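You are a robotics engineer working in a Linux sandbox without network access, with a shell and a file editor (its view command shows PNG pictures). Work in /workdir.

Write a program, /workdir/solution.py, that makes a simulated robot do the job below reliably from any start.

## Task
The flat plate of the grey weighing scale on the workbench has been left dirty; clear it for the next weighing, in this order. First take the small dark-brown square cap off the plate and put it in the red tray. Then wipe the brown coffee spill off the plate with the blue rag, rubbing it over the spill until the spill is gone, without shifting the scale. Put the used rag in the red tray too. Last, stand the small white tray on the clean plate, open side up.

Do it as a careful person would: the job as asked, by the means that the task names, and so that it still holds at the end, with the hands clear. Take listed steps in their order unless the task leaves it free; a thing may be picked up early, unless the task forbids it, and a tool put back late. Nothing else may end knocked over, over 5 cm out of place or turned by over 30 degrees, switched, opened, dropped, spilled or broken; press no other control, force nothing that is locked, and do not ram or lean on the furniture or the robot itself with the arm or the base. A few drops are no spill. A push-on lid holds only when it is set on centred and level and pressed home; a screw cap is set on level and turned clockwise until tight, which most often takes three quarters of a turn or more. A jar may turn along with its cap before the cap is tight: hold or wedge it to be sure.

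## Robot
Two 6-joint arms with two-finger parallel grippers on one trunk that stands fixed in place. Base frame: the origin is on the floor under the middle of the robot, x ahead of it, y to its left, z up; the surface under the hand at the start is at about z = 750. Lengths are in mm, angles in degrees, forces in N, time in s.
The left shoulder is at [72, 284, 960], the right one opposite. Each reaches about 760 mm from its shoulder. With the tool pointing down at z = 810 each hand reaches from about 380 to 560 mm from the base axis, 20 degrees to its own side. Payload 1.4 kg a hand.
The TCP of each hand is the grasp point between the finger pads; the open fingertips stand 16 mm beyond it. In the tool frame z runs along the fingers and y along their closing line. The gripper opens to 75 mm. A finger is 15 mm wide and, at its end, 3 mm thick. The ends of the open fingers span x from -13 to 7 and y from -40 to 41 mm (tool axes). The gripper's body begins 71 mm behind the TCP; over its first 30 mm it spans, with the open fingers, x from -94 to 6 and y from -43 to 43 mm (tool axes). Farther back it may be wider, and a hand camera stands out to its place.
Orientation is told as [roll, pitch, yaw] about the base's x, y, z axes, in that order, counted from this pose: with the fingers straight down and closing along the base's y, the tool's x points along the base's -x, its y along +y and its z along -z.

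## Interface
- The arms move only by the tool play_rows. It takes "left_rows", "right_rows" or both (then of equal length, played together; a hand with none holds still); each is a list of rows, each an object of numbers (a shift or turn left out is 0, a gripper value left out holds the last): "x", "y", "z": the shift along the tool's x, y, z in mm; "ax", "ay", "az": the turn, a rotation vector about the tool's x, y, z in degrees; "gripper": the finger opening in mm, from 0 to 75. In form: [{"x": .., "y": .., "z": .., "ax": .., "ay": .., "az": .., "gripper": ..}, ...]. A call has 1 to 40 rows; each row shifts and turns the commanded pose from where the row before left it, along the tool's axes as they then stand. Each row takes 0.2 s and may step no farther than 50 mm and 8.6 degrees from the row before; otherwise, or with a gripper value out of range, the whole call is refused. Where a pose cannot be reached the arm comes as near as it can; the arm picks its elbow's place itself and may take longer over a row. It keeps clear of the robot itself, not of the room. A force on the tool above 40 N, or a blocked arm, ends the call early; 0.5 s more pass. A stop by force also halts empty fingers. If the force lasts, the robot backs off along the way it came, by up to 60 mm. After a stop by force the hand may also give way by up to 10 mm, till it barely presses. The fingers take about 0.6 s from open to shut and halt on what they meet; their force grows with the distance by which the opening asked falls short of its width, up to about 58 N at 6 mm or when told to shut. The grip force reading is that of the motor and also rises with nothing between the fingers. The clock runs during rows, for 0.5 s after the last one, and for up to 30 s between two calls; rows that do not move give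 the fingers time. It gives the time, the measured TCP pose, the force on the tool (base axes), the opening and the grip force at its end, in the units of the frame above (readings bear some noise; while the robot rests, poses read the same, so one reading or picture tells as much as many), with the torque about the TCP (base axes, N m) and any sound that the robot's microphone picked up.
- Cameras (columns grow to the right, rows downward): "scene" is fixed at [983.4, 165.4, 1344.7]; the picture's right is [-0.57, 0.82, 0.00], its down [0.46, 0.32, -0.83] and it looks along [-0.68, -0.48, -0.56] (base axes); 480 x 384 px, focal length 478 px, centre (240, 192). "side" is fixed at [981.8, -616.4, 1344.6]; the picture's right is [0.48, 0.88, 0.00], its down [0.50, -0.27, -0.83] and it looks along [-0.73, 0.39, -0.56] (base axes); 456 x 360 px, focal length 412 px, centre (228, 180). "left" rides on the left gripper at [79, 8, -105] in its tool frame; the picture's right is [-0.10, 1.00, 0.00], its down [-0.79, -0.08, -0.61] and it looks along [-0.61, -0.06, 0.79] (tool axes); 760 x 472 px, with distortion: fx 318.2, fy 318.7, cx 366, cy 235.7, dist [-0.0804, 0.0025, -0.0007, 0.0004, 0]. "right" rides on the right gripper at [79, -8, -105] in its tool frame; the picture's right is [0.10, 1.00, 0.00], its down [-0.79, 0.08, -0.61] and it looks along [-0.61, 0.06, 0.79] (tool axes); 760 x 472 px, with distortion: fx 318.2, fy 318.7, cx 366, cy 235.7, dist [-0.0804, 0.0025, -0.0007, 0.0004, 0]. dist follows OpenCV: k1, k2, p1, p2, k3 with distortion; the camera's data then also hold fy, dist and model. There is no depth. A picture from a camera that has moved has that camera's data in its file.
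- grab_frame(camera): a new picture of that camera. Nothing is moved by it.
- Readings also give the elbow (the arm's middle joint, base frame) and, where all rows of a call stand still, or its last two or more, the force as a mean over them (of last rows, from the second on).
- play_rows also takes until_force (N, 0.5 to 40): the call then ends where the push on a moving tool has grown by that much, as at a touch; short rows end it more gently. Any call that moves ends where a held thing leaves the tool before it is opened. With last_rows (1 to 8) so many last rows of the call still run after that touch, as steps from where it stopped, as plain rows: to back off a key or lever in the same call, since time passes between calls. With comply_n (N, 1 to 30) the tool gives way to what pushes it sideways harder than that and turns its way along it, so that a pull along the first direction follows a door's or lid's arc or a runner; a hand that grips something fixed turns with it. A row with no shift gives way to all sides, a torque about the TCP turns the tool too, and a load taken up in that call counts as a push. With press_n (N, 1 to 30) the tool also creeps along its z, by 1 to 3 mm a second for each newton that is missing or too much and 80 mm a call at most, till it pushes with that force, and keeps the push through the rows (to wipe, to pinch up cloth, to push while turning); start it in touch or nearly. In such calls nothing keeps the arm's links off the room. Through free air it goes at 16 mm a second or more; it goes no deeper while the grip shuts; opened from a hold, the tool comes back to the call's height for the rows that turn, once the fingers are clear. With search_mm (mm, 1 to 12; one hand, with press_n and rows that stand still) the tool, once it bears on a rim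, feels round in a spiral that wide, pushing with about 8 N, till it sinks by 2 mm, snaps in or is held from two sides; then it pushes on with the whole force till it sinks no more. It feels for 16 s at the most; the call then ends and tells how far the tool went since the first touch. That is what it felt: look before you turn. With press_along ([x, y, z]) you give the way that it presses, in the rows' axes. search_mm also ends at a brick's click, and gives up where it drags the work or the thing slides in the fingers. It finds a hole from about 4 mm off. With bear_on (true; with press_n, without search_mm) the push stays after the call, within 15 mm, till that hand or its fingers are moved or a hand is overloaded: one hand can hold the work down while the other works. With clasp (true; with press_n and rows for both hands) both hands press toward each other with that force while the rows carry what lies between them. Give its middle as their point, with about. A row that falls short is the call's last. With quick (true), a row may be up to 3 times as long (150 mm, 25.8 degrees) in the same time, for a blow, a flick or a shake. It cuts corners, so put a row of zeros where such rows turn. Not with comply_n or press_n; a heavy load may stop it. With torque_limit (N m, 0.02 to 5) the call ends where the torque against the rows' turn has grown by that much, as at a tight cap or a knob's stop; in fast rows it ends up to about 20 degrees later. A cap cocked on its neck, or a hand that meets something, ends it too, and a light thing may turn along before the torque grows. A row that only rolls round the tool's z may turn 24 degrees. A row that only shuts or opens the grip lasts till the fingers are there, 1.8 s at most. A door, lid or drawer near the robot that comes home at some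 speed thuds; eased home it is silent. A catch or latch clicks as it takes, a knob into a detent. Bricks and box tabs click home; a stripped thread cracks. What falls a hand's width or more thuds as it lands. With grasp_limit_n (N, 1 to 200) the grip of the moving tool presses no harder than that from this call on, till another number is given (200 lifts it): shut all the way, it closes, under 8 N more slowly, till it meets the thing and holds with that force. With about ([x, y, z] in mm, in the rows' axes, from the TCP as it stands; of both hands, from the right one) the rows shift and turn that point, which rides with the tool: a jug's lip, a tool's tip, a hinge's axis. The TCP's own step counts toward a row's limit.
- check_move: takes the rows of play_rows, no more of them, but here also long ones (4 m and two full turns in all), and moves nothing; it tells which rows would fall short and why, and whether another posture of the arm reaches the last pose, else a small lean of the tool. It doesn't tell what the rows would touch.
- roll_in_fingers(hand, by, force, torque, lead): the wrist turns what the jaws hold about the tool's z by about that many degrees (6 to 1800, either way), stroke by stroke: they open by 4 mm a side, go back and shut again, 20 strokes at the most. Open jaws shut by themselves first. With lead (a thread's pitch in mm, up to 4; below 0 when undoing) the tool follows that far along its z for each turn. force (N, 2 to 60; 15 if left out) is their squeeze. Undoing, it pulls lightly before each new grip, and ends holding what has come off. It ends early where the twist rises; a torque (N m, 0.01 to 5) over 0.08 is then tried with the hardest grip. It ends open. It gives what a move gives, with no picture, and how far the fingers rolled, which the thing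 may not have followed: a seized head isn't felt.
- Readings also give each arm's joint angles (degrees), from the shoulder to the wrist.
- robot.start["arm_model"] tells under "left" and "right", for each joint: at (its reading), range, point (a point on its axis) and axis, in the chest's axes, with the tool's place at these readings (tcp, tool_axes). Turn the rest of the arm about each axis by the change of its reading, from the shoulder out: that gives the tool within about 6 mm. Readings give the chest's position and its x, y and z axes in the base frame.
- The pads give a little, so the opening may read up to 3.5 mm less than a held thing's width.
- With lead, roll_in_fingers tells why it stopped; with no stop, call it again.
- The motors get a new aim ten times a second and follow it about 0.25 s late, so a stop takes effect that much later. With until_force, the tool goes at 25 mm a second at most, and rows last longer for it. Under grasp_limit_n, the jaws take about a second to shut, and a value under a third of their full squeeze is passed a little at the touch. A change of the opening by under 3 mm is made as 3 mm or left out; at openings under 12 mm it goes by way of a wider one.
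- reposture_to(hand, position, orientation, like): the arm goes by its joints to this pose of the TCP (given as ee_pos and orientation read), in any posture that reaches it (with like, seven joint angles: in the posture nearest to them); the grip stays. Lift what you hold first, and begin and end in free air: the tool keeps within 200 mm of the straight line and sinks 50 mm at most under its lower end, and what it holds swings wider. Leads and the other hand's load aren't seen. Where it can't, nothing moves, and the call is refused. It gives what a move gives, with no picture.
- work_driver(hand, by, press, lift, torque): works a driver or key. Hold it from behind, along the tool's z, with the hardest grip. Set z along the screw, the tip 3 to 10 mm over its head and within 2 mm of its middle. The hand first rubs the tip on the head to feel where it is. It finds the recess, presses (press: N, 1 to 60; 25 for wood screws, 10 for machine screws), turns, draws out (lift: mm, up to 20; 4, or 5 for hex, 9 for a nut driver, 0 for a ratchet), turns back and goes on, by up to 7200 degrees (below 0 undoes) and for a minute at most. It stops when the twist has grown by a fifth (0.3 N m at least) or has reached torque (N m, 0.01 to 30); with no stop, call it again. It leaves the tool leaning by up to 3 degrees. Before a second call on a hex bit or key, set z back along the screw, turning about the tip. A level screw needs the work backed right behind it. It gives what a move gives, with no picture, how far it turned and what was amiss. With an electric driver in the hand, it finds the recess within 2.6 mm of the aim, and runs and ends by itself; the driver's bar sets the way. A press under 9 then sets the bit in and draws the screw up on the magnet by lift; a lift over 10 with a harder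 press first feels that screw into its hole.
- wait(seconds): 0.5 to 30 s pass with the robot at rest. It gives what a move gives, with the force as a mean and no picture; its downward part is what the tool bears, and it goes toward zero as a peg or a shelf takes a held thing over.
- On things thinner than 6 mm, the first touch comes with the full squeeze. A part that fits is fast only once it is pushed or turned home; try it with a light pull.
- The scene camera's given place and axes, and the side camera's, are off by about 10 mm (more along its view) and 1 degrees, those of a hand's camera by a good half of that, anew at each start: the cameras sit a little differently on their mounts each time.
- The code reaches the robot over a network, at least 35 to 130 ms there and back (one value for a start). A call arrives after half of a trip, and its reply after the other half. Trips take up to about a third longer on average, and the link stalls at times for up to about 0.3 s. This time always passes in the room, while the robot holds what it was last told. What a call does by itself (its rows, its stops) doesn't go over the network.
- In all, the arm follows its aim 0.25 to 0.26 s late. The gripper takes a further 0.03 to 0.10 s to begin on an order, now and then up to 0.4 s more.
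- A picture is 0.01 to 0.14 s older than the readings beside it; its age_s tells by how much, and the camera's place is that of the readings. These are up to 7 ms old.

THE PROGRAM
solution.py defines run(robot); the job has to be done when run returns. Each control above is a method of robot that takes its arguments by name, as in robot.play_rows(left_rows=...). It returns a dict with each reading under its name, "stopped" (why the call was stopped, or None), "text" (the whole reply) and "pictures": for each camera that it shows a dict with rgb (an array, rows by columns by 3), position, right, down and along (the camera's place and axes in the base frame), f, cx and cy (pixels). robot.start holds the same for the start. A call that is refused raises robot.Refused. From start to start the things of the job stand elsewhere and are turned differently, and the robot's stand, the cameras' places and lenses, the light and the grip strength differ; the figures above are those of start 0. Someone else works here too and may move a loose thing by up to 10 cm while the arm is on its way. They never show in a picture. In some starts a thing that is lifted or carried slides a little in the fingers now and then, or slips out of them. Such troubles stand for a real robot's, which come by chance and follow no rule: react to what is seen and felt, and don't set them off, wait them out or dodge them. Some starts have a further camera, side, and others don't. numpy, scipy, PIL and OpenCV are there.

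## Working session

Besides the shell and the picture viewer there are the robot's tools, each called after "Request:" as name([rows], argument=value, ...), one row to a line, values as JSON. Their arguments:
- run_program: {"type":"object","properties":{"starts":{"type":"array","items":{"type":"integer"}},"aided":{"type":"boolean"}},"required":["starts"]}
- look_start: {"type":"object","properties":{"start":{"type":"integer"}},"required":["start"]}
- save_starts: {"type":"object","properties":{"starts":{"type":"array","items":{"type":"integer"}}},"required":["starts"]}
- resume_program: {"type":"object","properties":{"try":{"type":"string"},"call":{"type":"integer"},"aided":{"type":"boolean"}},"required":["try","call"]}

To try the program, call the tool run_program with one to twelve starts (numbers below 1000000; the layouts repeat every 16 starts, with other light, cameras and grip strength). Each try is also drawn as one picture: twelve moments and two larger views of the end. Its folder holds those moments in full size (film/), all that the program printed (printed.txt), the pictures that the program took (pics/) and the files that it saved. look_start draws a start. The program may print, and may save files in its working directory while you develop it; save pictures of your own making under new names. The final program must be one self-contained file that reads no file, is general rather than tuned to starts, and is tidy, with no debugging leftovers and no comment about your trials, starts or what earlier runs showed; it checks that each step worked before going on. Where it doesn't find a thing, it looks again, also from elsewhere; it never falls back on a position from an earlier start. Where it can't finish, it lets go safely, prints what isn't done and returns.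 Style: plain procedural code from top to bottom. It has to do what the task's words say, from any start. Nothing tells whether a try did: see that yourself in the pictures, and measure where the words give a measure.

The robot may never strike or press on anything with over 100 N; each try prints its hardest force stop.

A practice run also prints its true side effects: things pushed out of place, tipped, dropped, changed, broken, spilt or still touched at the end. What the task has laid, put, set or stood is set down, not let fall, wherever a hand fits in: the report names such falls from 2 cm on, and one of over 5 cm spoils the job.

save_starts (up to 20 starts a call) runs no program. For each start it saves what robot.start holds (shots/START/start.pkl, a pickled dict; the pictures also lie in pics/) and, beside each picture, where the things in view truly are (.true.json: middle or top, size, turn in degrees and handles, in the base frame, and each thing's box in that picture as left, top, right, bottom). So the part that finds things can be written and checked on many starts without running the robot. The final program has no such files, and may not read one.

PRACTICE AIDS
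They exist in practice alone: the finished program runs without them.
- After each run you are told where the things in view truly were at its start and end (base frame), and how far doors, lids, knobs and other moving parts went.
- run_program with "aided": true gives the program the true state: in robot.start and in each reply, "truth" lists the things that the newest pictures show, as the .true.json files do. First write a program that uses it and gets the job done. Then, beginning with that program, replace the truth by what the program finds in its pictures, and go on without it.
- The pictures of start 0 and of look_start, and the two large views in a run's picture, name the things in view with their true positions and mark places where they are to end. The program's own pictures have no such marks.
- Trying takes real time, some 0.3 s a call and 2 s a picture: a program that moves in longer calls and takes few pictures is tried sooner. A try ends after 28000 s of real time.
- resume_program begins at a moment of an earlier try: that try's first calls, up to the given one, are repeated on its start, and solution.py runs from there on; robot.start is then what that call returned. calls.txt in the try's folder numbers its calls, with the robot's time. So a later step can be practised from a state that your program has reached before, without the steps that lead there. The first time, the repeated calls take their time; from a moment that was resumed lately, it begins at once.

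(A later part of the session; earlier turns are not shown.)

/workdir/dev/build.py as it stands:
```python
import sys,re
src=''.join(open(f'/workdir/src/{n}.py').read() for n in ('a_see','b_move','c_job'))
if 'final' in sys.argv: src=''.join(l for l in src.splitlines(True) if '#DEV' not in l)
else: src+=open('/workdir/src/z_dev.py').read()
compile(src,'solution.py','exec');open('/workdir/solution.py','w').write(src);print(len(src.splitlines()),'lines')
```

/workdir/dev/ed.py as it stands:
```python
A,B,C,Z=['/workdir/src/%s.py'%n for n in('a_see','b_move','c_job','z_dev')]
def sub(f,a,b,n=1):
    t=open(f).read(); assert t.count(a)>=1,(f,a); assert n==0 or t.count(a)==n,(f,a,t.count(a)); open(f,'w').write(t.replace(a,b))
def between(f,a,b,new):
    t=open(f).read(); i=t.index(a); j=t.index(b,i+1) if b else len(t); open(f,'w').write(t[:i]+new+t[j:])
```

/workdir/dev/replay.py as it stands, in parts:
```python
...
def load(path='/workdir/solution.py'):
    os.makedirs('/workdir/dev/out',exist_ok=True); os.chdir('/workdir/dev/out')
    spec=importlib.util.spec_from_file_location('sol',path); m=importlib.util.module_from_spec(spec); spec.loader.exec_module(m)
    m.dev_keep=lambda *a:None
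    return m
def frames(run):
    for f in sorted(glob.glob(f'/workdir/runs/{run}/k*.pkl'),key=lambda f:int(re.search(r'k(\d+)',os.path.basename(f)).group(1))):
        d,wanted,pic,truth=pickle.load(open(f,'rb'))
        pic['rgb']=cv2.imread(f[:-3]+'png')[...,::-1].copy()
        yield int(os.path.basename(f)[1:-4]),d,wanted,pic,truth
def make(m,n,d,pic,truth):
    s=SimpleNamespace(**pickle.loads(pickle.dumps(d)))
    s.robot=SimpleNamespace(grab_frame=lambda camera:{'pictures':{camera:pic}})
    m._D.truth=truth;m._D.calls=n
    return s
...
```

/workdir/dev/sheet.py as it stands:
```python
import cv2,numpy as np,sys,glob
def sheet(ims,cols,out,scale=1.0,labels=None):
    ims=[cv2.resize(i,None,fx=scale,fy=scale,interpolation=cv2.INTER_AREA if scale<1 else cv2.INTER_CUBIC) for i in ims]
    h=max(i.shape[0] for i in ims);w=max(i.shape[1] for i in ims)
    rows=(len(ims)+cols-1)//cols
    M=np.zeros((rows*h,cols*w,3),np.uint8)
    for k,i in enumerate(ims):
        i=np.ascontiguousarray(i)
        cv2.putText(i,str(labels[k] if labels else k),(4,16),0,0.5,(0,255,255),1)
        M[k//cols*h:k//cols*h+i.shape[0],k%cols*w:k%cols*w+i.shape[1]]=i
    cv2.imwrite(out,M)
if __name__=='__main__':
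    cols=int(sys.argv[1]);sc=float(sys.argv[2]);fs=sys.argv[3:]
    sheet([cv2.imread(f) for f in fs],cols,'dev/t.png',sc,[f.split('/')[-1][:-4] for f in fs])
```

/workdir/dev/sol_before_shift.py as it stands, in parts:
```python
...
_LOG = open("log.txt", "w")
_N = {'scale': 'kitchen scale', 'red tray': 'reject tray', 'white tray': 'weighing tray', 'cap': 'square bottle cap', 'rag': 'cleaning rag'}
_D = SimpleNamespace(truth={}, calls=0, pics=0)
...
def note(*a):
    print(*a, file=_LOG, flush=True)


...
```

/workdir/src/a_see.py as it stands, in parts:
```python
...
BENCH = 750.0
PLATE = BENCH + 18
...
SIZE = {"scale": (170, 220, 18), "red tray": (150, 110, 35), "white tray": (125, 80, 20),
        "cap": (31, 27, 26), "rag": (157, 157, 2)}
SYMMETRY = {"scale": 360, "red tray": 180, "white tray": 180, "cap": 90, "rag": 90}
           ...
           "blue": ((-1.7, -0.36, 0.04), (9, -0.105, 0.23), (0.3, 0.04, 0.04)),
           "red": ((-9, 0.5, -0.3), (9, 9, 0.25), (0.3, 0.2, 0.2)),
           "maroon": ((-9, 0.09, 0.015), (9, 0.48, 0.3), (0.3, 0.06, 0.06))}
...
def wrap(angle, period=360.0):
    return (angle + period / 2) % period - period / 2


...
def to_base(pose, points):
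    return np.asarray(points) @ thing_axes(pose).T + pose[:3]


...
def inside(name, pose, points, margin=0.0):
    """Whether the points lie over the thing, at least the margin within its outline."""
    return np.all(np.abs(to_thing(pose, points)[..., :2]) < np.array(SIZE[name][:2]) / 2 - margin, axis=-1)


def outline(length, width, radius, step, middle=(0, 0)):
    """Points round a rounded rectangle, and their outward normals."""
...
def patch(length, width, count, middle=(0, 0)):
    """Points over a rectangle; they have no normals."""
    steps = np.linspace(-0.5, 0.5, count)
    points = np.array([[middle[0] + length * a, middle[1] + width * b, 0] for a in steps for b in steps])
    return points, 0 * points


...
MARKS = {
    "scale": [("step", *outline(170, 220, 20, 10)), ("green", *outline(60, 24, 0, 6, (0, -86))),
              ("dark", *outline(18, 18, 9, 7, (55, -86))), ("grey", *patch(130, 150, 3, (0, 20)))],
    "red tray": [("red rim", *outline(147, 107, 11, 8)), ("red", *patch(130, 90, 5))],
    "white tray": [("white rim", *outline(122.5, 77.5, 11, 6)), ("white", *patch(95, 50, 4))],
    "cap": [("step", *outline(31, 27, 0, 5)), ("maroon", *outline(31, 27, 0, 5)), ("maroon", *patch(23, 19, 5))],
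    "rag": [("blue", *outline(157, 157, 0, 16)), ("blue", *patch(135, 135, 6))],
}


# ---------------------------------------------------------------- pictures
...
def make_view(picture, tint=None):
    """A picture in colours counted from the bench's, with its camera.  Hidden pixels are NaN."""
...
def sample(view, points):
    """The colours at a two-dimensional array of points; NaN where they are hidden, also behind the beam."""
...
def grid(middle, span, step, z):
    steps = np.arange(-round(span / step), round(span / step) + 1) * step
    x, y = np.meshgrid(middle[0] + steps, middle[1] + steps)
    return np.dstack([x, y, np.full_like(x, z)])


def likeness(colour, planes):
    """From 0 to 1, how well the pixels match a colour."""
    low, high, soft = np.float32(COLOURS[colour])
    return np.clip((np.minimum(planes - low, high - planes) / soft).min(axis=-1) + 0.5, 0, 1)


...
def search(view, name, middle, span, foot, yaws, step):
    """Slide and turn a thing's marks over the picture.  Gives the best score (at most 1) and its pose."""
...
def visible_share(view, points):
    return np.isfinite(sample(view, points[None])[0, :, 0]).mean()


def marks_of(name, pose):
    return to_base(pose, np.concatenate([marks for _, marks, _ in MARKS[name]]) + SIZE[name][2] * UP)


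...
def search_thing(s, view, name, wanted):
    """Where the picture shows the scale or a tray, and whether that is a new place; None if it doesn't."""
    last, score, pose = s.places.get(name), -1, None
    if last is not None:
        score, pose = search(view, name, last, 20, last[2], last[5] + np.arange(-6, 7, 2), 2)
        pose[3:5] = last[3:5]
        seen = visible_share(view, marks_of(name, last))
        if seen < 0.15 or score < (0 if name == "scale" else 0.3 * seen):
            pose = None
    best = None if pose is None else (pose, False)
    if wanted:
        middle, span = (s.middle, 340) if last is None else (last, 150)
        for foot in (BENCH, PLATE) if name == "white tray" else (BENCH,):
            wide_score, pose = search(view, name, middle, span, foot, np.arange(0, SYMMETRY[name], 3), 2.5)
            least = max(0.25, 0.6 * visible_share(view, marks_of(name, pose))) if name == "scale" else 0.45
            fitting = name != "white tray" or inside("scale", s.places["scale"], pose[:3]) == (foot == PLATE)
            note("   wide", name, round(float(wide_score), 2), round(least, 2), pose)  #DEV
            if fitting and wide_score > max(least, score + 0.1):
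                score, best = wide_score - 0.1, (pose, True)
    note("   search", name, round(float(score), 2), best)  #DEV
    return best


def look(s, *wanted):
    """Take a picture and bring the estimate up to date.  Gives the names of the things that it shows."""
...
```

```bash
cd /workdir && cat > dev/spillstat.py <<'EOF'
import sys; sys.path.insert(0,'/workdir/dev')
from replay import *
import json
m=load()
def truth(s):
    T={}
    for f in glob.glob(f'/workdir/shots/{s}/pics/*.true.json'):
        for t in json.load(open(f))['things']: T[t['name']]=t
    return T
def blobs(view,middle,span):
    pts=m.grid(middle,span,2,m.PLATE); col=m.sample(view,pts)
    lo,hi,soft=np.float32(((-9,0.15,-9),(9,0.8,-0.25),(0.3,0.1,0.15)))
    like=np.nan_to_num(np.clip((np.minimum(col-lo,hi-col)/soft).min(axis=-1)+0.5,0,1))
    mask=(cv2.GaussianBlur(like,(0,0),1)>0.5).astype(np.uint8)
    n,lab,st,cen=cv2.connectedComponentsWithStats(mask)
    out=[]
    for k in range(1,n):
        a=st[k,4]*4
        if a<300 or a>8000: continue
        b=lab==k
        c,r=cv2.minEnclosingCircle(pts[b][:,:2].astype(np.float32))
        d=np.linalg.norm(pts[...,:2]-c,axis=2)
        ring=(d>r+4)&(d<r+18)
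        rc=col[ring]; ok=np.isfinite(rc[:,0])
        grey=np.nan_to_num(m.likeness('grey',rc))
        out.append((np.array(c),a,a/(np.pi*r*r),np.nanmedian(col[b],axis=0),ok.mean(),grey[ok].mean() if ok.any() else 0,np.nanmedian(rc,axis=0) if ok.any() else 0))
    return out
np.set_printoptions(precision=2,suppress=True)
for s in map(int,sys.argv[1:]):
    d=pickle.load(open(f'/workdir/shots/{s}/start.pkl','rb'));T=truth(s);sc=T['kitchen scale']
    sp=m.to_base(np.r_[sc['centre'][:2],750,0,0,sc['yaw']],[-2,33,18])
    for cam,p in d['pictures'].items():
        v=m.make_view(p)
        for c,a,fill,col,seen,g,rc in blobs(v,(300,0),650):
            e=np.linalg.norm(c-sp[:2])
            if e<70 or (fill>0.4 and g>0.2): print(s,cam,'TRUE' if e<70 else 'false',c.round(),round(e),a,'fill %.2f'%fill,col,'seen %.2f grey %.2f'%(seen,g),rc)
EOF
python3 dev/spillstat.py 1 17 33 49 65 81 0 2 3 4 5 6 7 8 9 10 11 12 13 14 15
```

```text
1 scene TRUE [212. 344.] 12 1288 fill 0.75 [-1.5   0.38 -0.64] seen 0.67 grey 0.99 [-0.33 -0.02 -0.01]
1 right TRUE [212. 371.] 14 1300 fill 0.62 [-1.1   0.3  -0.31] seen 1.00 grey 0.82 [-0.29 -0.01 -0.01]
1 side TRUE [212. 367.] 10 1588 fill 0.73 [-1.47  0.36 -0.52] seen 1.00 grey 0.93 [-0.47 -0.01 -0.01]
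17 scene false [162. 177.] 187 308 fill 0.53 [-2.15  0.24 -0.32] seen 0.62 grey 0.40 [-1.51  0.03 -0.03]
17 scene TRUE [213. 338.] 19 1664 fill 0.76 [-1.55  0.37 -0.61] seen 1.00 grey 0.98 [-0.51 -0.02 -0.01]
17 right TRUE [224. 366.] 14 896 fill 0.49 [-1.22  0.28 -0.3 ] seen 1.00 grey 0.77 [-0.44 -0.02 -0.01]
17 left false [286.  30.] 335 332 fill 0.43 [-1.02  0.22 -0.27] seen 1.00 grey 0.48 [-0.69  0.07 -0.01]
17 left false [866. 226.] 666 656 fill 0.61 [-0.99  0.17 -0.58] seen 1.00 grey 0.29 [-0.81  0.01 -0.04]
17 left TRUE [210. 354.] 4 1620 fill 0.79 [-1.5   0.33 -0.57] seen 0.83 grey 0.97 [-0.42 -0.02 -0.01]
17 side false [-331.  150.] 582 3924 fill 0.59 [-1.08  0.28 -0.41] seen 1.00 grey 0.73 [-0.78 -0.02  0.02]
17 side false [167. 191.] 172 400 fill 0.46 [-2.45  0.28 -0.29] seen 0.93 grey 0.42 [-1.11  0.03 -0.02]
17 side TRUE [215. 357.] 2 1656 fill 0.79 [-1.66  0.38 -0.62] seen 1.00 grey 0.97 [-0.56 -0.02 -0.01]
33 scene false [339.  21.] 359 516 fill 0.54 [-0.89  0.22 -0.28] seen 1.00 grey 0.56 [-0.59 -0.    0.  ]
33 scene false [930. 261.] 723 1028 fill 0.67 [-1.    0.18 -0.55] seen 1.00 grey 0.20 [-0.85  0.05 -0.04]
33 scene TRUE [222. 360.] 10 456 fill 0.66 [-1.34  0.38 -0.53] seen 0.64 grey 0.87 [-0.22 -0.01 -0.01]
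33 right TRUE [223. 361.] 11 1228 fill 0.62 [-1.22  0.28 -0.31] seen 1.00 grey 0.84 [-0.41 -0.02 -0.01]
33 left false [901. 216.] 702 1224 fill 0.44 [-0.96  0.19 -0.58] seen 1.00 grey 0.26 [-0.58  0.    0.01]
33 left TRUE [215. 351.] 6 1660 fill 0.74 [-1.38  0.33 -0.55] seen 0.98 grey 0.98 [-0.33 -0.02  0.  ]
33 left false [189. 633.] 277 620 fill 0.43 [-0.83  0.17 -0.59] seen 0.60 grey 0.89 [-0.24 -0.01  0.02]
33 side TRUE [217. 350.] 8 1672 fill 0.77 [-1.51  0.36 -0.61] seen 1.00 grey 1.00 [-0.45 -0.03 -0.  ]
49 scene false [943. 270.] 735 364 fill 0.60 [-1.02  0.18 -0.57] seen 0.79 grey 0.23 [-0.88  0.03 -0.02]
49 scene TRUE [230. 357.] 17 308 fill 0.51 [-1.24  0.34 -0.48] seen 0.70 grey 0.75 [-0.17 -0.01 -0.01]
49 right TRUE [226. 375.] 23 1260 fill 0.57 [-1.24  0.28 -0.3 ] seen 1.00 grey 0.83 [-0.46 -0.02 -0.01]
49 left TRUE [209. 339.] 18 328 fill 0.52 [-1.27  0.36 -0.64] seen 0.66 grey 0.65 [-0.28 -0.01 -0.01]
49 side TRUE [220. 354.] 8 1340 fill 0.70 [-1.48  0.35 -0.5 ] seen 1.00 grey 0.95 [-0.48 -0.01 -0.01]
65 scene false [167. 166.] 196 392 fill 0.44 [-2.26  0.26 -0.31] seen 0.62 grey 0.40 [-1.05  0.11 -0.02]
65 right TRUE [214. 363.] 7 1180 fill 0.56 [-1.23  0.29 -0.3 ] seen 1.00 grey 0.83 [-0.42 -0.02 -0.01]
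65 left false [285.  17.] 348 412 fill 0.45 [-0.92  0.22 -0.27] seen 1.00 grey 0.51 [-0.7   0.03 -0.  ]
65 left false [911. 211.] 713 1408 fill 0.44 [-1.06  0.18 -0.6 ] seen 1.00 grey 0.30 [-0.89  0.01 -0.03]
65 side TRUE [200. 348.] 16 1220 fill 0.75 [-1.5   0.37 -0.63] seen 0.66 grey 1.00 [-0.36 -0.02 -0.01]
65 side false [-60. 496.] 306 460 fill 0.56 [-0.2   0.16 -0.33] seen 0.90 grey 0.53 [-0.05  0.02 -0.06]
81 scene TRUE [202. 366.] 14 1600 fill 0.77 [-1.65  0.37 -0.6 ] seen 1.00 grey 0.99 [-0.61 -0.02 -0.02]
81 scene false [150. 636.] 286 804 fill 0.43 [-0.8   0.17 -0.6 ] seen 0.91 grey 0.48 [-0.68  0.02 -0.02]
81 right TRUE [223. 361.] 11 1460 fill 0.64 [-1.26  0.29 -0.32] seen 1.00 grey 0.85 [-0.48 -0.02 -0.02]
81 left TRUE [206. 350.] 10 1768 fill 0.76 [-1.48  0.33 -0.56] seen 0.79 grey 0.98 [-0.4  -0.02 -0.02]
81 left false [183. 637.] 282 308 fill 0.54 [-0.76  0.17 -0.62] seen 0.52 grey 0.63 [-0.58 -0.    0.  ]
81 side TRUE [205. 358.] 8 1092 fill 0.62 [-1.58  0.39 -0.63] seen 0.60 grey 1.00 [-0.4  -0.02 -0.01]
81 side false [-45. 464.] 279 488 fill 0.68 [-0.29  0.16 -0.33] seen 1.00 grey 0.58 [-0.26  0.02 -0.05]
0 scene TRUE [ 424. -363.] 30 1404 fill 0.86 [-1.29  0.33 -0.39] seen 1.00 grey 0.97 [-0.32 -0.02 -0.02]
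0 right false [ 644. -479.] 230 1108 fill 0.72 [-0.82  0.18 -0.59] seen 1.00 grey 0.21 [-0.85  0.02 -0.04]
0 right TRUE [ 420. -346.] 33 308 fill 0.29 [-0.95  0.31 -0.43] seen 1.00 grey 0.69 [-0.13 -0.01 -0.01]
0 left TRUE [ 436. -362.] 18 1096 fill 0.59 [-1.05  0.29 -0.29] seen 1.00 grey 0.82 [-0.19 -0.01 -0.01]
0 side TRUE [ 451. -342.] 12 1676 fill 0.83 [-1.53  0.39 -0.66] seen 1.00 grey 1.00 [-0.38 -0.02 -0.01]
0 side false [ 692. -229.] 271 480 fill 0.61 [-0.26  0.16 -0.32] seen 1.00 grey 0.54 [ 0.05  0.02 -0.06]
0 side false [ 149. -189.] 345 684 fill 0.53 [-2.02  0.26 -0.33] seen 0.75 grey 0.24 [-1.08  0.11 -0.01]
2 scene TRUE [ 413. -342.] 16 1600 fill 0.80 [-1.47  0.35 -0.59] seen 1.00 grey 0.99 [-0.39 -0.02 -0.01]
2 scene false [-203. -178.] 629 324 fill 0.41 [-0.94  0.22 -0.29] seen 0.70 grey 0.64 [-0.87 -0.01 -0.  ]
2 right TRUE [ 399. -346.] 8 1428 fill 0.69 [-1.4   0.37 -0.56] seen 1.00 grey 0.92 [-0.33 -0.02 -0.01]
2 left TRUE [ 415. -368.] 20 952 fill 0.47 [-1.08  0.3  -0.31] seen 1.00 grey 0.79 [-0.2  -0.01 -0.01]
2 side TRUE [ 387. -344.] 17 1608 fill 0.81 [-1.38  0.36 -0.48] seen 1.00 grey 0.94 [-0.33 -0.02 -0.02]
3 scene TRUE [ 450. -356.] 4 1536 fill 0.82 [-1.32  0.36 -0.56] seen 1.00 grey 0.99 [-0.25 -0.02 -0.01]
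3 right TRUE [ 435. -350.] 17 860 fill 0.49 [-1.24  0.36 -0.51] seen 1.00 grey 0.98 [-0.23 -0.01 -0.01]
3 left false [ 509. -399.] 73 1864 fill 0.77 [-1.02  0.29 -0.29] seen 1.00 grey 0.98 [-0.17 -0.02 -0.01]
3 left false [ 184. -223.] 298 472 fill 0.53 [-1.12  0.22 -0.28] seen 0.71 grey 0.28 [-0.94  0.2  -0.13]
3 side TRUE [ 438. -350.] 15 1536 fill 0.79 [-1.49  0.37 -0.64] seen 1.00 grey 1.00 [-0.38 -0.02 -0.01]
3 side false [ 147. -192.] 345 340 fill 0.92 [-1.69  0.29 -0.36] seen 0.65 grey 0.31 [-0.94  0.3  -0.02]
4 scene TRUE [ 453. -357.] 4 1648 fill 0.81 [-1.4   0.37 -0.64] seen 1.00 grey 1.00 [-0.3  -0.02 -0.01]
4 right false [ 721. -519.] 316 1028 fill 0.46 [-0.77  0.17 -0.58] seen 1.00 grey 0.20 [-0.92  0.02 -0.02]
4 right TRUE [ 459. -359.] 9 744 fill 0.44 [-0.93  0.36 -0.48] seen 1.00 grey 0.85 [ 0.02  0.01 -0.03]
4 left TRUE [ 477. -413.] 65 1508 fill 0.72 [-0.84  0.3  -0.28] seen 1.00 grey 0.75 [-0.03 -0.   -0.01]
4 side TRUE [ 438. -372.] 23 1432 fill 0.80 [-1.28  0.34 -0.47] seen 1.00 grey 0.98 [-0.28 -0.02 -0.01]
4 side false [-258. -162.] 735 2884 fill 0.42 [-1.14  0.22 -0.29] seen 1.00 grey 0.44 [-1.25 -0.01 -0.01]
5 scene TRUE [ 424. -351.] 28 1716 fill 0.81 [-1.44  0.36 -0.6 ] seen 1.00 grey 1.00 [-0.37 -0.02 -0.02]
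5 right TRUE [ 454. -351.] 3 1520 fill 0.69 [-1.42  0.36 -0.59] seen 1.00 grey 0.95 [-0.34 -0.02 -0.02]
5 left TRUE [ 423. -372.] 35 1116 fill 0.52 [-1.    0.28 -0.27] seen 1.00 grey 0.78 [-0.16 -0.01 -0.02]
5 left false [559.  25.] 393 6456 fill 0.44 [-0.99  0.24 -0.46] seen 1.00 grey 0.69 [-0.52 -0.   -0.02]
5 side TRUE [ 454. -334.] 19 1496 fill 0.80 [-1.5   0.36 -0.61] seen 1.00 grey 1.00 [-0.43 -0.02 -0.02]
6 scene TRUE [ 458. -347.] 8 1588 fill 0.82 [-1.51  0.38 -0.67] seen 1.00 grey 1.00 [-0.38 -0.02 -0.01]
6 scene false [ 163. -190.] 332 644 fill 0.56 [-1.84  0.3  -0.38] seen 0.85 grey 0.46 [-0.83  0.04  0.  ]
6 right false [ 715. -528.] 316 568 fill 0.59 [-0.98  0.2  -0.58] seen 1.00 grey 0.24 [-0.96  0.03 -0.02]
6 right false [ 183. -196.] 311 524 fill 0.70 [-1.22  0.24 -0.32] seen 0.66 grey 0.50 [-0.67  0.03 -0.  ]
6 left TRUE [ 462. -392.] 40 1628 fill 0.76 [-1.02  0.3  -0.31] seen 1.00 grey 0.86 [-0.15 -0.02 -0.01]
6 side TRUE [ 463. -353.] 11 1596 fill 0.78 [-1.27  0.32 -0.41] seen 1.00 grey 1.00 [-0.32 -0.02 -0.01]
7 scene TRUE [ 438. -374.] 25 1696 fill 0.79 [-1.35  0.34 -0.44] seen 1.00 grey 1.00 [-0.35 -0.02 -0.02]
7 right TRUE [ 410. -354.] 42 1320 fill 0.79 [-1.42  0.37 -0.6 ] seen 1.00 grey 0.99 [-0.31 -0.02 -0.01]
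7 left TRUE [ 479. -417.] 69 2028 fill 0.78 [-0.88  0.31 -0.31] seen 1.00 grey 0.88 [ 0.    0.   -0.01]
7 side TRUE [ 452. -348.] 5 1596 fill 0.77 [-1.52  0.37 -0.63] seen 1.00 grey 1.00 [-0.41 -0.02 -0.02]
8 scene TRUE [ 460. -362.] 12 1632 fill 0.84 [-1.47  0.36 -0.61] seen 1.00 grey 1.00 [-0.39 -0.02 -0.01]
8 right TRUE [ 443. -352.] 9 808 fill 0.48 [-1.26  0.37 -0.52] seen 1.00 grey 0.99 [-0.2  -0.01 -0.01]
8 right false [ 183. -189.] 315 412 fill 0.71 [-1.23  0.22 -0.29] seen 0.69 grey 0.52 [-0.64  0.02  0.  ]
8 left TRUE [ 429. -358.] 24 1184 fill 0.68 [-1.03  0.28 -0.28] seen 1.00 grey 0.85 [-0.18 -0.02 -0.01]
8 left false [585.  27.] 403 6632 fill 0.43 [-1.06  0.24 -0.46] seen 1.00 grey 0.65 [-0.55 -0.01 -0.02]
8 side TRUE [ 444. -352.] 8 1616 fill 0.78 [-1.54  0.36 -0.61] seen 1.00 grey 1.00 [-0.46 -0.02 -0.01]
9 scene TRUE [ 457. -340.] 14 1664 fill 0.82 [-1.44  0.36 -0.64] seen 1.00 grey 1.00 [-0.36 -0.02 -0.02]
9 scene false [ 736. -282.] 293 516 fill 0.65 [-0.23  0.16 -0.33] seen 0.71 grey 0.68 [-0.17  0.01 -0.02]
9 scene false [ 163. -181.] 336 872 fill 0.68 [-1.64  0.27 -0.38] seen 0.75 grey 0.48 [-0.75  0.03  0.  ]
9 right TRUE [ 444. -361.] 11 556 fill 0.44 [-0.9   0.32 -0.43] seen 1.00 grey 0.86 [-0.12 -0.02 -0.01]
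9 left TRUE [ 443. -339.] 16 1308 fill 0.75 [-1.08  0.29 -0.31] seen 1.00 grey 0.89 [-0.23 -0.02 -0.01]
9 side TRUE [ 446. -349.] 7 1680 fill 0.80 [-1.51  0.37 -0.65] seen 1.00 grey 1.00 [-0.41 -0.02 -0.02]
9 side false [922. 208.] 732 2972 fill 0.49 [-1.11  0.28 -0.42] seen 0.70 grey 0.98 [-0.75 -0.03  0.02]
10 scene TRUE [ 456. -359.] 7 1180 fill 0.77 [-1.2   0.3  -0.32] seen 1.00 grey 0.95 [-0.28 -0.02 -0.01]
10 scene false [-310. -176.] 782 3668 fill 0.51 [-0.96  0.24 -0.35] seen 0.75 grey 0.40 [-1.4  -0.01  0.  ]
10 left TRUE [ 443. -316.] 38 740 fill 0.47 [-1.06  0.28 -0.28] seen 1.00 grey 0.81 [-0.2  -0.02 -0.01]
10 side TRUE [ 444. -357.] 9 1592 fill 0.84 [-1.54  0.39 -0.61] seen 1.00 grey 0.99 [-0.39 -0.02 -0.01]
10 side false [ 136. -190.] 356 684 fill 0.61 [-2.32  0.33 -0.37] seen 0.69 grey 0.35 [-1.01  0.09 -0.02]
11 scene TRUE [ 437. -363.] 18 1524 fill 0.84 [-1.42  0.39 -0.64] seen 1.00 grey 0.99 [-0.28 -0.02 -0.01]
11 scene false [-322. -216.] 786 1228 fill 0.43 [-0.89  0.23 -0.33] seen 1.00 grey 0.80 [-1.05  0.    0.  ]
11 scene false [ 137. -207.] 347 436 fill 0.83 [-1.84  0.34 -0.4 ] seen 0.63 grey 0.36 [-0.77  0.2  -0.01]
11 right false [ 619. -476.] 207 968 fill 0.64 [-0.74  0.17 -0.58] seen 1.00 grey 0.51 [-0.66  0.01 -0.02]
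11 right TRUE [ 426. -321.] 41 1196 fill 0.66 [-1.14  0.35 -0.44] seen 1.00 grey 0.99 [-0.15 -0.01 -0.01]
11 left TRUE [ 446. -326.] 27 1348 fill 0.73 [-1.06  0.29 -0.3 ] seen 1.00 grey 0.85 [-0.19 -0.02 -0.01]
11 left false [585.  37.] 412 6784 fill 0.42 [-1.14  0.24 -0.46] seen 1.00 grey 0.62 [-0.55 -0.   -0.02]
11 side TRUE [ 456. -361.] 8 1572 fill 0.81 [-1.26  0.34 -0.43] seen 1.00 grey 0.99 [-0.27 -0.02 -0.01]
11 side false [-306. -175.] 779 3484 fill 0.46 [-0.96  0.24 -0.36] seen 0.91 grey 0.76 [-0.94 -0.01 -0.01]
12 scene false [ 688. -500.] 278 960 fill 0.54 [-0.76  0.17 -0.59] seen 0.58 grey 0.52 [-0.77  0.02 -0.03]
12 scene TRUE [ 452. -342.] 11 1628 fill 0.76 [-1.57  0.4  -0.69] seen 1.00 grey 1.00 [-0.39 -0.02 -0.01]
12 right TRUE [ 431. -347.] 22 1312 fill 0.77 [-1.44  0.39 -0.65] seen 1.00 grey 1.00 [-0.27 -0.02 -0.01]
12 left TRUE [ 467. -398.] 48 1784 fill 0.78 [-1.03  0.3  -0.31] seen 1.00 grey 0.99 [-0.15 -0.02 -0.01]
12 side TRUE [ 458. -355.] 6 1688 fill 0.80 [-1.52  0.4  -0.69] seen 1.00 grey 1.00 [-0.35 -0.02 -0.01]
12 side false [-321. -186.] 791 1536 fill 0.49 [-0.97  0.24 -0.35] seen 0.73 grey 0.95 [-0.69 -0.   -0.  ]
13 scene TRUE [ 435. -382.] 34 1400 fill 0.85 [-1.31  0.35 -0.45] seen 1.00 grey 0.97 [-0.3  -0.02 -0.01]
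13 left false [ 472. -630.] 278 764 fill 0.49 [-0.95  0.16 -1.13] seen 0.98 grey 0.37 [-0.53  0.09 -0.52]
13 left TRUE [ 419. -323.] 44 920 fill 0.57 [-1.07  0.28 -0.28] seen 1.00 grey 0.83 [-0.23 -0.02 -0.01]
13 side TRUE [ 445. -356.] 8 1384 fill 0.81 [-1.45  0.39 -0.6 ] seen 1.00 grey 0.99 [-0.33 -0.02 -0.01]
13 side false [ 147. -201.] 341 568 fill 0.59 [-2.01  0.29 -0.36] seen 0.73 grey 0.50 [-0.86  0.03  0.01]
14 scene TRUE [ 441. -356.] 11 1612 fill 0.81 [-1.48  0.37 -0.66] seen 1.00 grey 1.00 [-0.35 -0.02 -0.01]
14 scene false [ 152. -205.] 335 592 fill 0.68 [-1.57  0.27 -0.38] seen 0.69 grey 0.38 [-0.8   0.1   0.01]
14 right TRUE [ 430. -368.] 27 1380 fill 0.74 [-1.43  0.38 -0.58] seen 1.00 grey 0.99 [-0.33 -0.02 -0.01]
14 left TRUE [ 487. -376.] 42 1568 fill 0.77 [-1.03  0.28 -0.29] seen 1.00 grey 0.97 [-0.18 -0.02 -0.01]
14 left false [ 190. -202.] 302 308 fill 0.66 [-1.03  0.22 -0.28] seen 0.86 grey 0.28 [-0.97  0.18 -0.07]
14 side TRUE [ 445. -356.] 8 1400 fill 0.83 [-1.42  0.36 -0.48] seen 1.00 grey 0.97 [-0.37 -0.02 -0.01]
15 scene TRUE [ 444. -358.] 9 1496 fill 0.84 [-1.46  0.35 -0.59] seen 1.00 grey 0.99 [-0.38 -0.02 -0.01]
15 scene false [ 159. -194.] 334 704 fill 0.66 [-1.56  0.27 -0.35] seen 0.71 grey 0.49 [-0.73  0.01  0.02]
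15 right TRUE [ 465. -361.] 16 1488 fill 0.62 [-1.37  0.38 -0.57] seen 1.00 grey 0.91 [-0.27 -0.02 -0.01]
15 right false [ 188. -181.] 315 312 fill 0.67 [-1.28  0.23 -0.29] seen 0.66 grey 0.43 [-0.74  0.12 -0.01]
15 left TRUE [ 444. -295.] 58 1000 fill 0.65 [-1.04  0.28 -0.29] seen 1.00 grey 0.94 [-0.2  -0.02 -0.01]
15 side TRUE [ 427. -352.] 25 1424 fill 0.80 [-1.48  0.36 -0.57] seen 1.00 grey 0.98 [-0.38 -0.02 -0.01]
```

```bash
cd /workdir && cp -r src dev/src_v3 && cat > dev/e1.py <<'EOF'
import sys; sys.path.insert(0,'dev')
from ed import *
sub(A,'''"cap": (31, 27, 26), "rag": (157, 157, 2)}''','''"cap": (31, 27, 26), "rag": (157, 157, 2), "spill": (50, 50, 0)}''')
sub(A,'''           "red": ((-9, 0.5''','''           "brown": ((-9, 0.2, -0.9), (-0.5, 0.55, -0.2), (0.3, 0.1, 0.1)),
           "red": ((-9, 0.5''')
sub(A,'''    "rag": [("blue", *outline(157, 157, 0, 16)), ("blue", *patch(135, 135, 6))],
''','''    "rag": [("blue", *outline(157, 157, 0, 16)), ("blue", *patch(135, 135, 6))],
    "spill": [("brown", *patch(20, 20, 4)), ("grey", *patch(64, 64, 2)), ("grey", *patch(0, 80, 2)),
              ("grey", *patch(80, 0, 2))],
''')
EOF
python3 dev/e1.py && python3 dev/build.py && cat > dev/spillstat2.py <<'EOF'
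import sys; sys.path.insert(0,'/workdir/dev')
from replay import *
import json
m=load()
ringp=m.outline(80,80,40,16)[0]
m.MARKS['spill']=[("brown", *m.patch(20, 20, 4)), ("grey", ringp, 0*ringp)]
def truth(s):
    T={}
    for f in glob.glob(f'/workdir/shots/{s}/pics/*.true.json'):
        for t in json.load(open(f))['things']: T[t['name']]=t
    return T
np.set_printoptions(precision=2,suppress=True)
for s in map(int,sys.argv[1:]):
    d=pickle.load(open(f'/workdir/shots/{s}/start.pkl','rb'));T=truth(s);sc=T['kitchen scale']
    sp=m.to_base(np.r_[sc['centre'][:2],750,0,0,sc['yaw']],[-2,33,18])
    o=[]
    for cam,p in d['pictures'].items():
        v=m.make_view(p)
        score,pose=m.search(v,'spill',T['reject tray']['centre'],340,m.PLATE,[0],4)
        o.append('%s %.2f e%d'%(cam,score,np.linalg.norm(pose[:2]-sp[:2])))
    print(s,o)
EOF
python3 dev/spillstat2.py 1 17 33 49 65 81 0 2 3 4 5 6 7 8 9 10 11 12 13 14 15 16 18 19 20 21 22 23 24 25 26 27 28 29 30 31
```

```text
1390 lines
1 ['scene 0.82 e17', 'right 0.73 e20', 'left 0.24 e418', 'side 0.87 e16']
17 ['scene 0.98 e17', 'right 0.73 e20', 'left 0.92 e2', 'side 0.98 e10']
33 ['scene 0.61 e14', 'right 0.73 e15', 'left 0.98 e13', 'side 0.98 e13']
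49 ['scene 0.46 e2', 'right 0.73 e29', 'left 0.28 e24', 'side 0.98 e6']
65 ['scene 0.22 e91', 'right 0.73 e12', 'left 0.36 e24', 'side 0.79 e14']
81 ['scene 0.98 e9', 'right 0.76 e18', 'left 0.92 e5', 'side 0.82 e5']
0 ['scene 0.98 e39', 'right 0.18 e310', 'left 0.73 e14', 'side 0.98 e17']
2 ['scene 0.98 e17', 'right 0.94 e14', 'left 0.60 e26', 'side 0.98 e14']
3 ['scene 0.98 e14', 'right 0.98 e22', 'left 0.97 e68', 'side 0.98 e26']
4 ['scene 0.98 e7', 'right 0.55 e5', 'left 0.73 e75', 'side 0.98 e28']
5 ['scene 0.98 e31', 'right 0.98 e10', 'left 0.64 e28', 'side 0.98 e15']
6 ['scene 0.98 e8', 'right 0.19 e303', 'left 0.79 e49', 'side 0.98 e6']
7 ['scene 0.98 e31', 'right 0.98 e50', 'left 0.84 e74', 'side 0.98 e11']
8 ['scene 0.98 e6', 'right 0.88 e11', 'left 0.88 e11', 'side 0.98 e18']
9 ['scene 0.98 e15', 'right 0.27 e15', 'left 0.86 e14', 'side 0.98 e18']
10 ['scene 0.98 e6', 'right 0.19 e310', 'left 0.53 e31', 'side 0.98 e18']
11 ['scene 0.98 e24', 'right 0.98 e45', 'left 0.82 e22', 'side 0.98 e6']
12 ['scene 0.98 e20', 'right 0.98 e27', 'left 0.98 e42', 'side 0.98 e2']
13 ['scene 0.98 e39', 'right 0.19 e282', 'left 0.73 e45', 'side 0.98 e14']
14 ['scene 0.98 e22', 'right 0.98 e27', 'left 0.98 e40', 'side 0.98 e18']
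15 ['scene 0.98 e18', 'right 0.95 e22', 'left 0.96 e62', 'side 0.98 e34']
16 ['scene 0.98 e18', 'right 0.19 e276', 'left 0.72 e15', 'side 0.98 e18']
18 ['scene 0.98 e15', 'right 0.90 e6', 'left 0.48 e36', 'side 0.98 e15']
19 ['scene 0.98 e25', 'right 0.98 e30', 'left 0.98 e49', 'side 0.98 e22']
20 ['scene 0.98 e27', 'right 0.83 e33', 'left 0.79 e77', 'side 0.98 e19']
21 ['scene 0.98 e15', 'right 0.16 e280', 'left 0.70 e20', 'side 0.98 e18']
22 ['scene 0.98 e18', 'right 0.19 e328', 'left 0.77 e48', 'side 0.98 e22']
23 ['scene 0.98 e2', 'right 0.19 e277', 'left 0.85 e74', 'side 0.98 e22']
24 ['scene 0.98 e11', 'right 0.98 e26', 'left 0.85 e14', 'side 0.98 e26']
25 ['scene 0.98 e26', 'right 0.67 e22', 'left 0.86 e10', 'side 0.27 e333']
26 ['scene 0.98 e26', 'right 0.19 e312', 'left 0.73 e39', 'side 0.98 e14']
27 ['scene 0.98 e29', 'right 0.99 e53', 'left 0.86 e14', 'side 0.98 e18']
28 ['scene 0.98 e11', 'right 0.98 e36', 'left 0.98 e69', 'side 0.98 e10']
29 ['scene 0.98 e27', 'right 0.98 e28', 'left 0.76 e43', 'side 0.98 e26']
30 ['scene 0.98 e38', 'right 0.19 e290', 'left 0.98 e36', 'side 0.98 e15']
31 ['scene 0.98 e26', 'right 0.67 e6', 'left 0.86 e58', 'side 0.98 e34']
```

```bash
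cd /workdir && cat > dev/e1.py <<'EOF'
import sys; sys.path.insert(0,'dev')
from ed import *
between(A,'''    "spill": [("brown"''','''}

''','''    "spill": [("brown", *patch(20, 20, 4)), ("grey", outline(80, 80, 40, 16)[0], np.zeros((16, 3)))],
''')
between(A,'''    if wanted:
        middle, span = (s.middle''','''    note("   search"''','''    if wanted:
        middle, span, least = (s.middle, 340, 0.45) if last is None else (last, 150, 0.45)
        if name == "scale":
            spill_score, spill = search(view, "spill", middle, span, PLATE, [0], 3)
            middle, span, least = (spill, 70, 0.12) if spill_score > 0.45 else (middle, span, 0.36)
        for foot in (BENCH, PLATE) if name == "white tray" else (BENCH,):
            wide_score, pose = search(view, name, middle, span, foot, np.arange(0, SYMMETRY[name], 3), 2.5)
            least = max(least, 0.45 * visible_share(view, marks_of(name, pose)))
            fitting = name != "white tray" or inside("scale", s.places["scale"], pose[:3]) == (foot == PLATE)
            note("   wide", name, round(float(wide_score), 2), round(least, 2), pose)  #DEV
            if fitting and wide_score > max(least, score + 0.1):
                score, best = wide_score - 0.1, (pose, True)
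''')
EOF
python3 dev/e1.py && python3 dev/build.py && cat > dev/scalecheck.py <<'EOF'
"""Find the scale afresh in recorded frames."""
import sys; sys.path.insert(0,'/workdir/dev')
from replay import *
m=load()
np.set_printoptions(precision=2,suppress=True)
for run in sys.argv[2:]:
    print('==',run)
    for k,(n,d,wanted,pic,truth) in enumerate(frames(run)):
        if k>=int(sys.argv[1]): break
        s=make(m,n,d,pic,truth)
        if len(s.state)==31:
            s.state=np.r_[s.state,0,0,0]; c=np.eye(34)*25; c[:31,:31]=s.covariance; s.covariance=c
        s.places.pop('scale',None); s.places.pop('white tray',None); s.held=None
        if not hasattr(s,'middle'): continue
        log=[];m.note=lambda *a:log.append(a)
        found=m.look(s,'scale'); sc=truth['kitchen scale']
        w=[l for l in log if l[0].strip()=='wide'][0]
        fits=' | '.join(' '.join(f"{k[:1]}{v[0]:.2f}/{v[1]:.2f}" for k,v in l[1].items()) for l in log if l[0].strip()=='fit')
        p=s.places['scale'] if 'scale' in found else w[4]
        e=np.r_[p[:2]-sc['centre'][:2],m.wrap(p[5]-sc['yaw'])]
        bad=np.abs(e[:2]).max()>35 or abs(e[2])>10
        print(n,'FOUND' if 'scale' in found else 'none ','WRONG' if bad else 'right',w[2],w[3],e.round(),fits,flush=True)
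EOF
(python3 dev/scalecheck.py 14 013_start1 012_start1 > dev/o1.txt &  python3 dev/scalecheck.py 14 016_start17 011_start1 > dev/o2.txt; wait); cat dev/o1.txt dev/o2.txt
```

```text
1392 lines
== 013_start1
9 none  WRONG 0.12 0.36 [ -6. -50.   9.] r0.85/0.98
14 none  right 0.17 0.19 [15.  8. -6.] r1.00/1.00
18 FOUND right 0.25 0.17 [19.  8. -0.] s0.31/0.34
19 FOUND right 0.29 0.16 [14.  5.  0.] s0.33/0.33
23 none  WRONG 0.17 0.36 [ 177.  -85. -180.] r0.77/0.87
24 none  WRONG 0.17 0.36 [ 177.  -83. -180.] r0.77/0.87
25 none  WRONG 0.18 0.36 [ 180.  -80. -180.] r0.77/0.87
29 none  WRONG 0.16 0.17 [ 22.  33. -90.] r0.18/0.19
35 FOUND right 0.21 0.18 [14.  3.  1.] s0.26/0.35
37 FOUND right 0.19 0.19 [17.  1. -0.] s0.27/0.35
40 none  right 0.2 0.22 [18.  2.  0.] r0.15/0.16
47 none  WRONG 0.12 0.16 [77.  7. 51.] r0.69/0.71
57 FOUND WRONG 0.17 0.15 [68. 20. 45.] s0.17/0.32 r0.71/0.71
58 FOUND WRONG 0.15 0.15 [67. 19. 45.] s0.19/0.32 r0.71/0.71
== 012_start1
9 none  WRONG 0.15 0.36 [342. -22. -42.] r0.79/0.95
13 FOUND right 0.24 0.19 [10.  1. -1.] s0.32/0.38 r0.92/0.95
14 FOUND right 0.25 0.2 [10.  0. -0.] s0.33/0.40 r0.94/0.95
15 FOUND right 0.25 0.2 [10.  0. -0.] s0.33/0.38 r0.90/0.95
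16 FOUND right 0.25 0.2 [10.  0.  0.] s0.34/0.38 r0.90/0.95
21 none  right 0.19 0.2 [13. -1. -3.] r0.34/0.35
25 FOUND right 0.2 0.18 [10. -2.  1.] s0.26/0.34 r0.16/0.16
27 FOUND right 0.22 0.17 [10. -2.  1.] s0.23/0.32
30 FOUND right 0.25 0.19 [10. -2.  1.] s0.35/0.37 r0.15/0.16
36 FOUND right 0.24 0.17 [11. -0.  0.] s0.34/0.37 r0.76/0.84
46 FOUND right 0.21 0.17 [8. 2. 0.] s0.29/0.30 r0.87/0.87
47 FOUND right 0.19 0.16 [ 9. -1.  0.] s0.29/0.33 r0.87/0.87
51 FOUND right 0.21 0.16 [9. 1. 1.] s0.27/0.32 r0.31/0.31
52 FOUND right 0.22 0.16 [ 7. -1.  1.] s0.26/0.31 r0.31/0.31
== 016_start17
9 none  WRONG 0.12 0.36 [174. -92. 174.] r0.81/0.94
14 FOUND right 0.27 0.2 [ 9.  2. -1.] s0.36/0.38 r0.82/0.87
15 FOUND right 0.33 0.23 [11. -0. -1.] s0.38/0.42 r0.87/0.89
16 FOUND right 0.32 0.23 [11. -0. -1.] s0.38/0.42 r0.85/0.89
17 FOUND right 0.33 0.23 [11. -0. -1.] s0.38/0.42 r0.85/0.89
23 FOUND right 0.22 0.22 [11. -0. -1.] s0.30/0.39 r0.45/0.47
27 FOUND right 0.21 0.18 [12. -2. -1.] s0.24/0.35 r0.40/0.42
29 FOUND right 0.23 0.18 [10. -1. -0.] s0.27/0.35 r0.42/0.44
32 FOUND right 0.27 0.19 [11. -0.  0.] s0.30/0.36 r0.48/0.48
38 FOUND right 0.21 0.16 [13. -1. -1.] s0.28/0.31 r0.74/0.74
50 FOUND right 0.23 0.15 [ 8. -0. -0.] s0.26/0.26 r0.73/0.74
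51 FOUND right 0.23 0.14 [ 8. -0.  0.] s0.26/0.26 r0.73/0.74
55 FOUND right 0.2 0.18 [6. 1. 1.] s0.28/0.31
56 FOUND right 0.22 0.17 [ 6. -1.  0.] s0.25/0.30
== 011_start1
9 none  WRONG 0.16 0.36 [344. -10. -51.] r0.81/0.95
```

```bash
cd /workdir && python3 dev/scalecheck.py 14 013_start1 >/dev/null; python3 dev/sheet.py 2 1 dev/out/v057.jpg dev/out/v014.jpg dev/out/v029.jpg dev/out/v047.jpg
```

```text
(no output)
```

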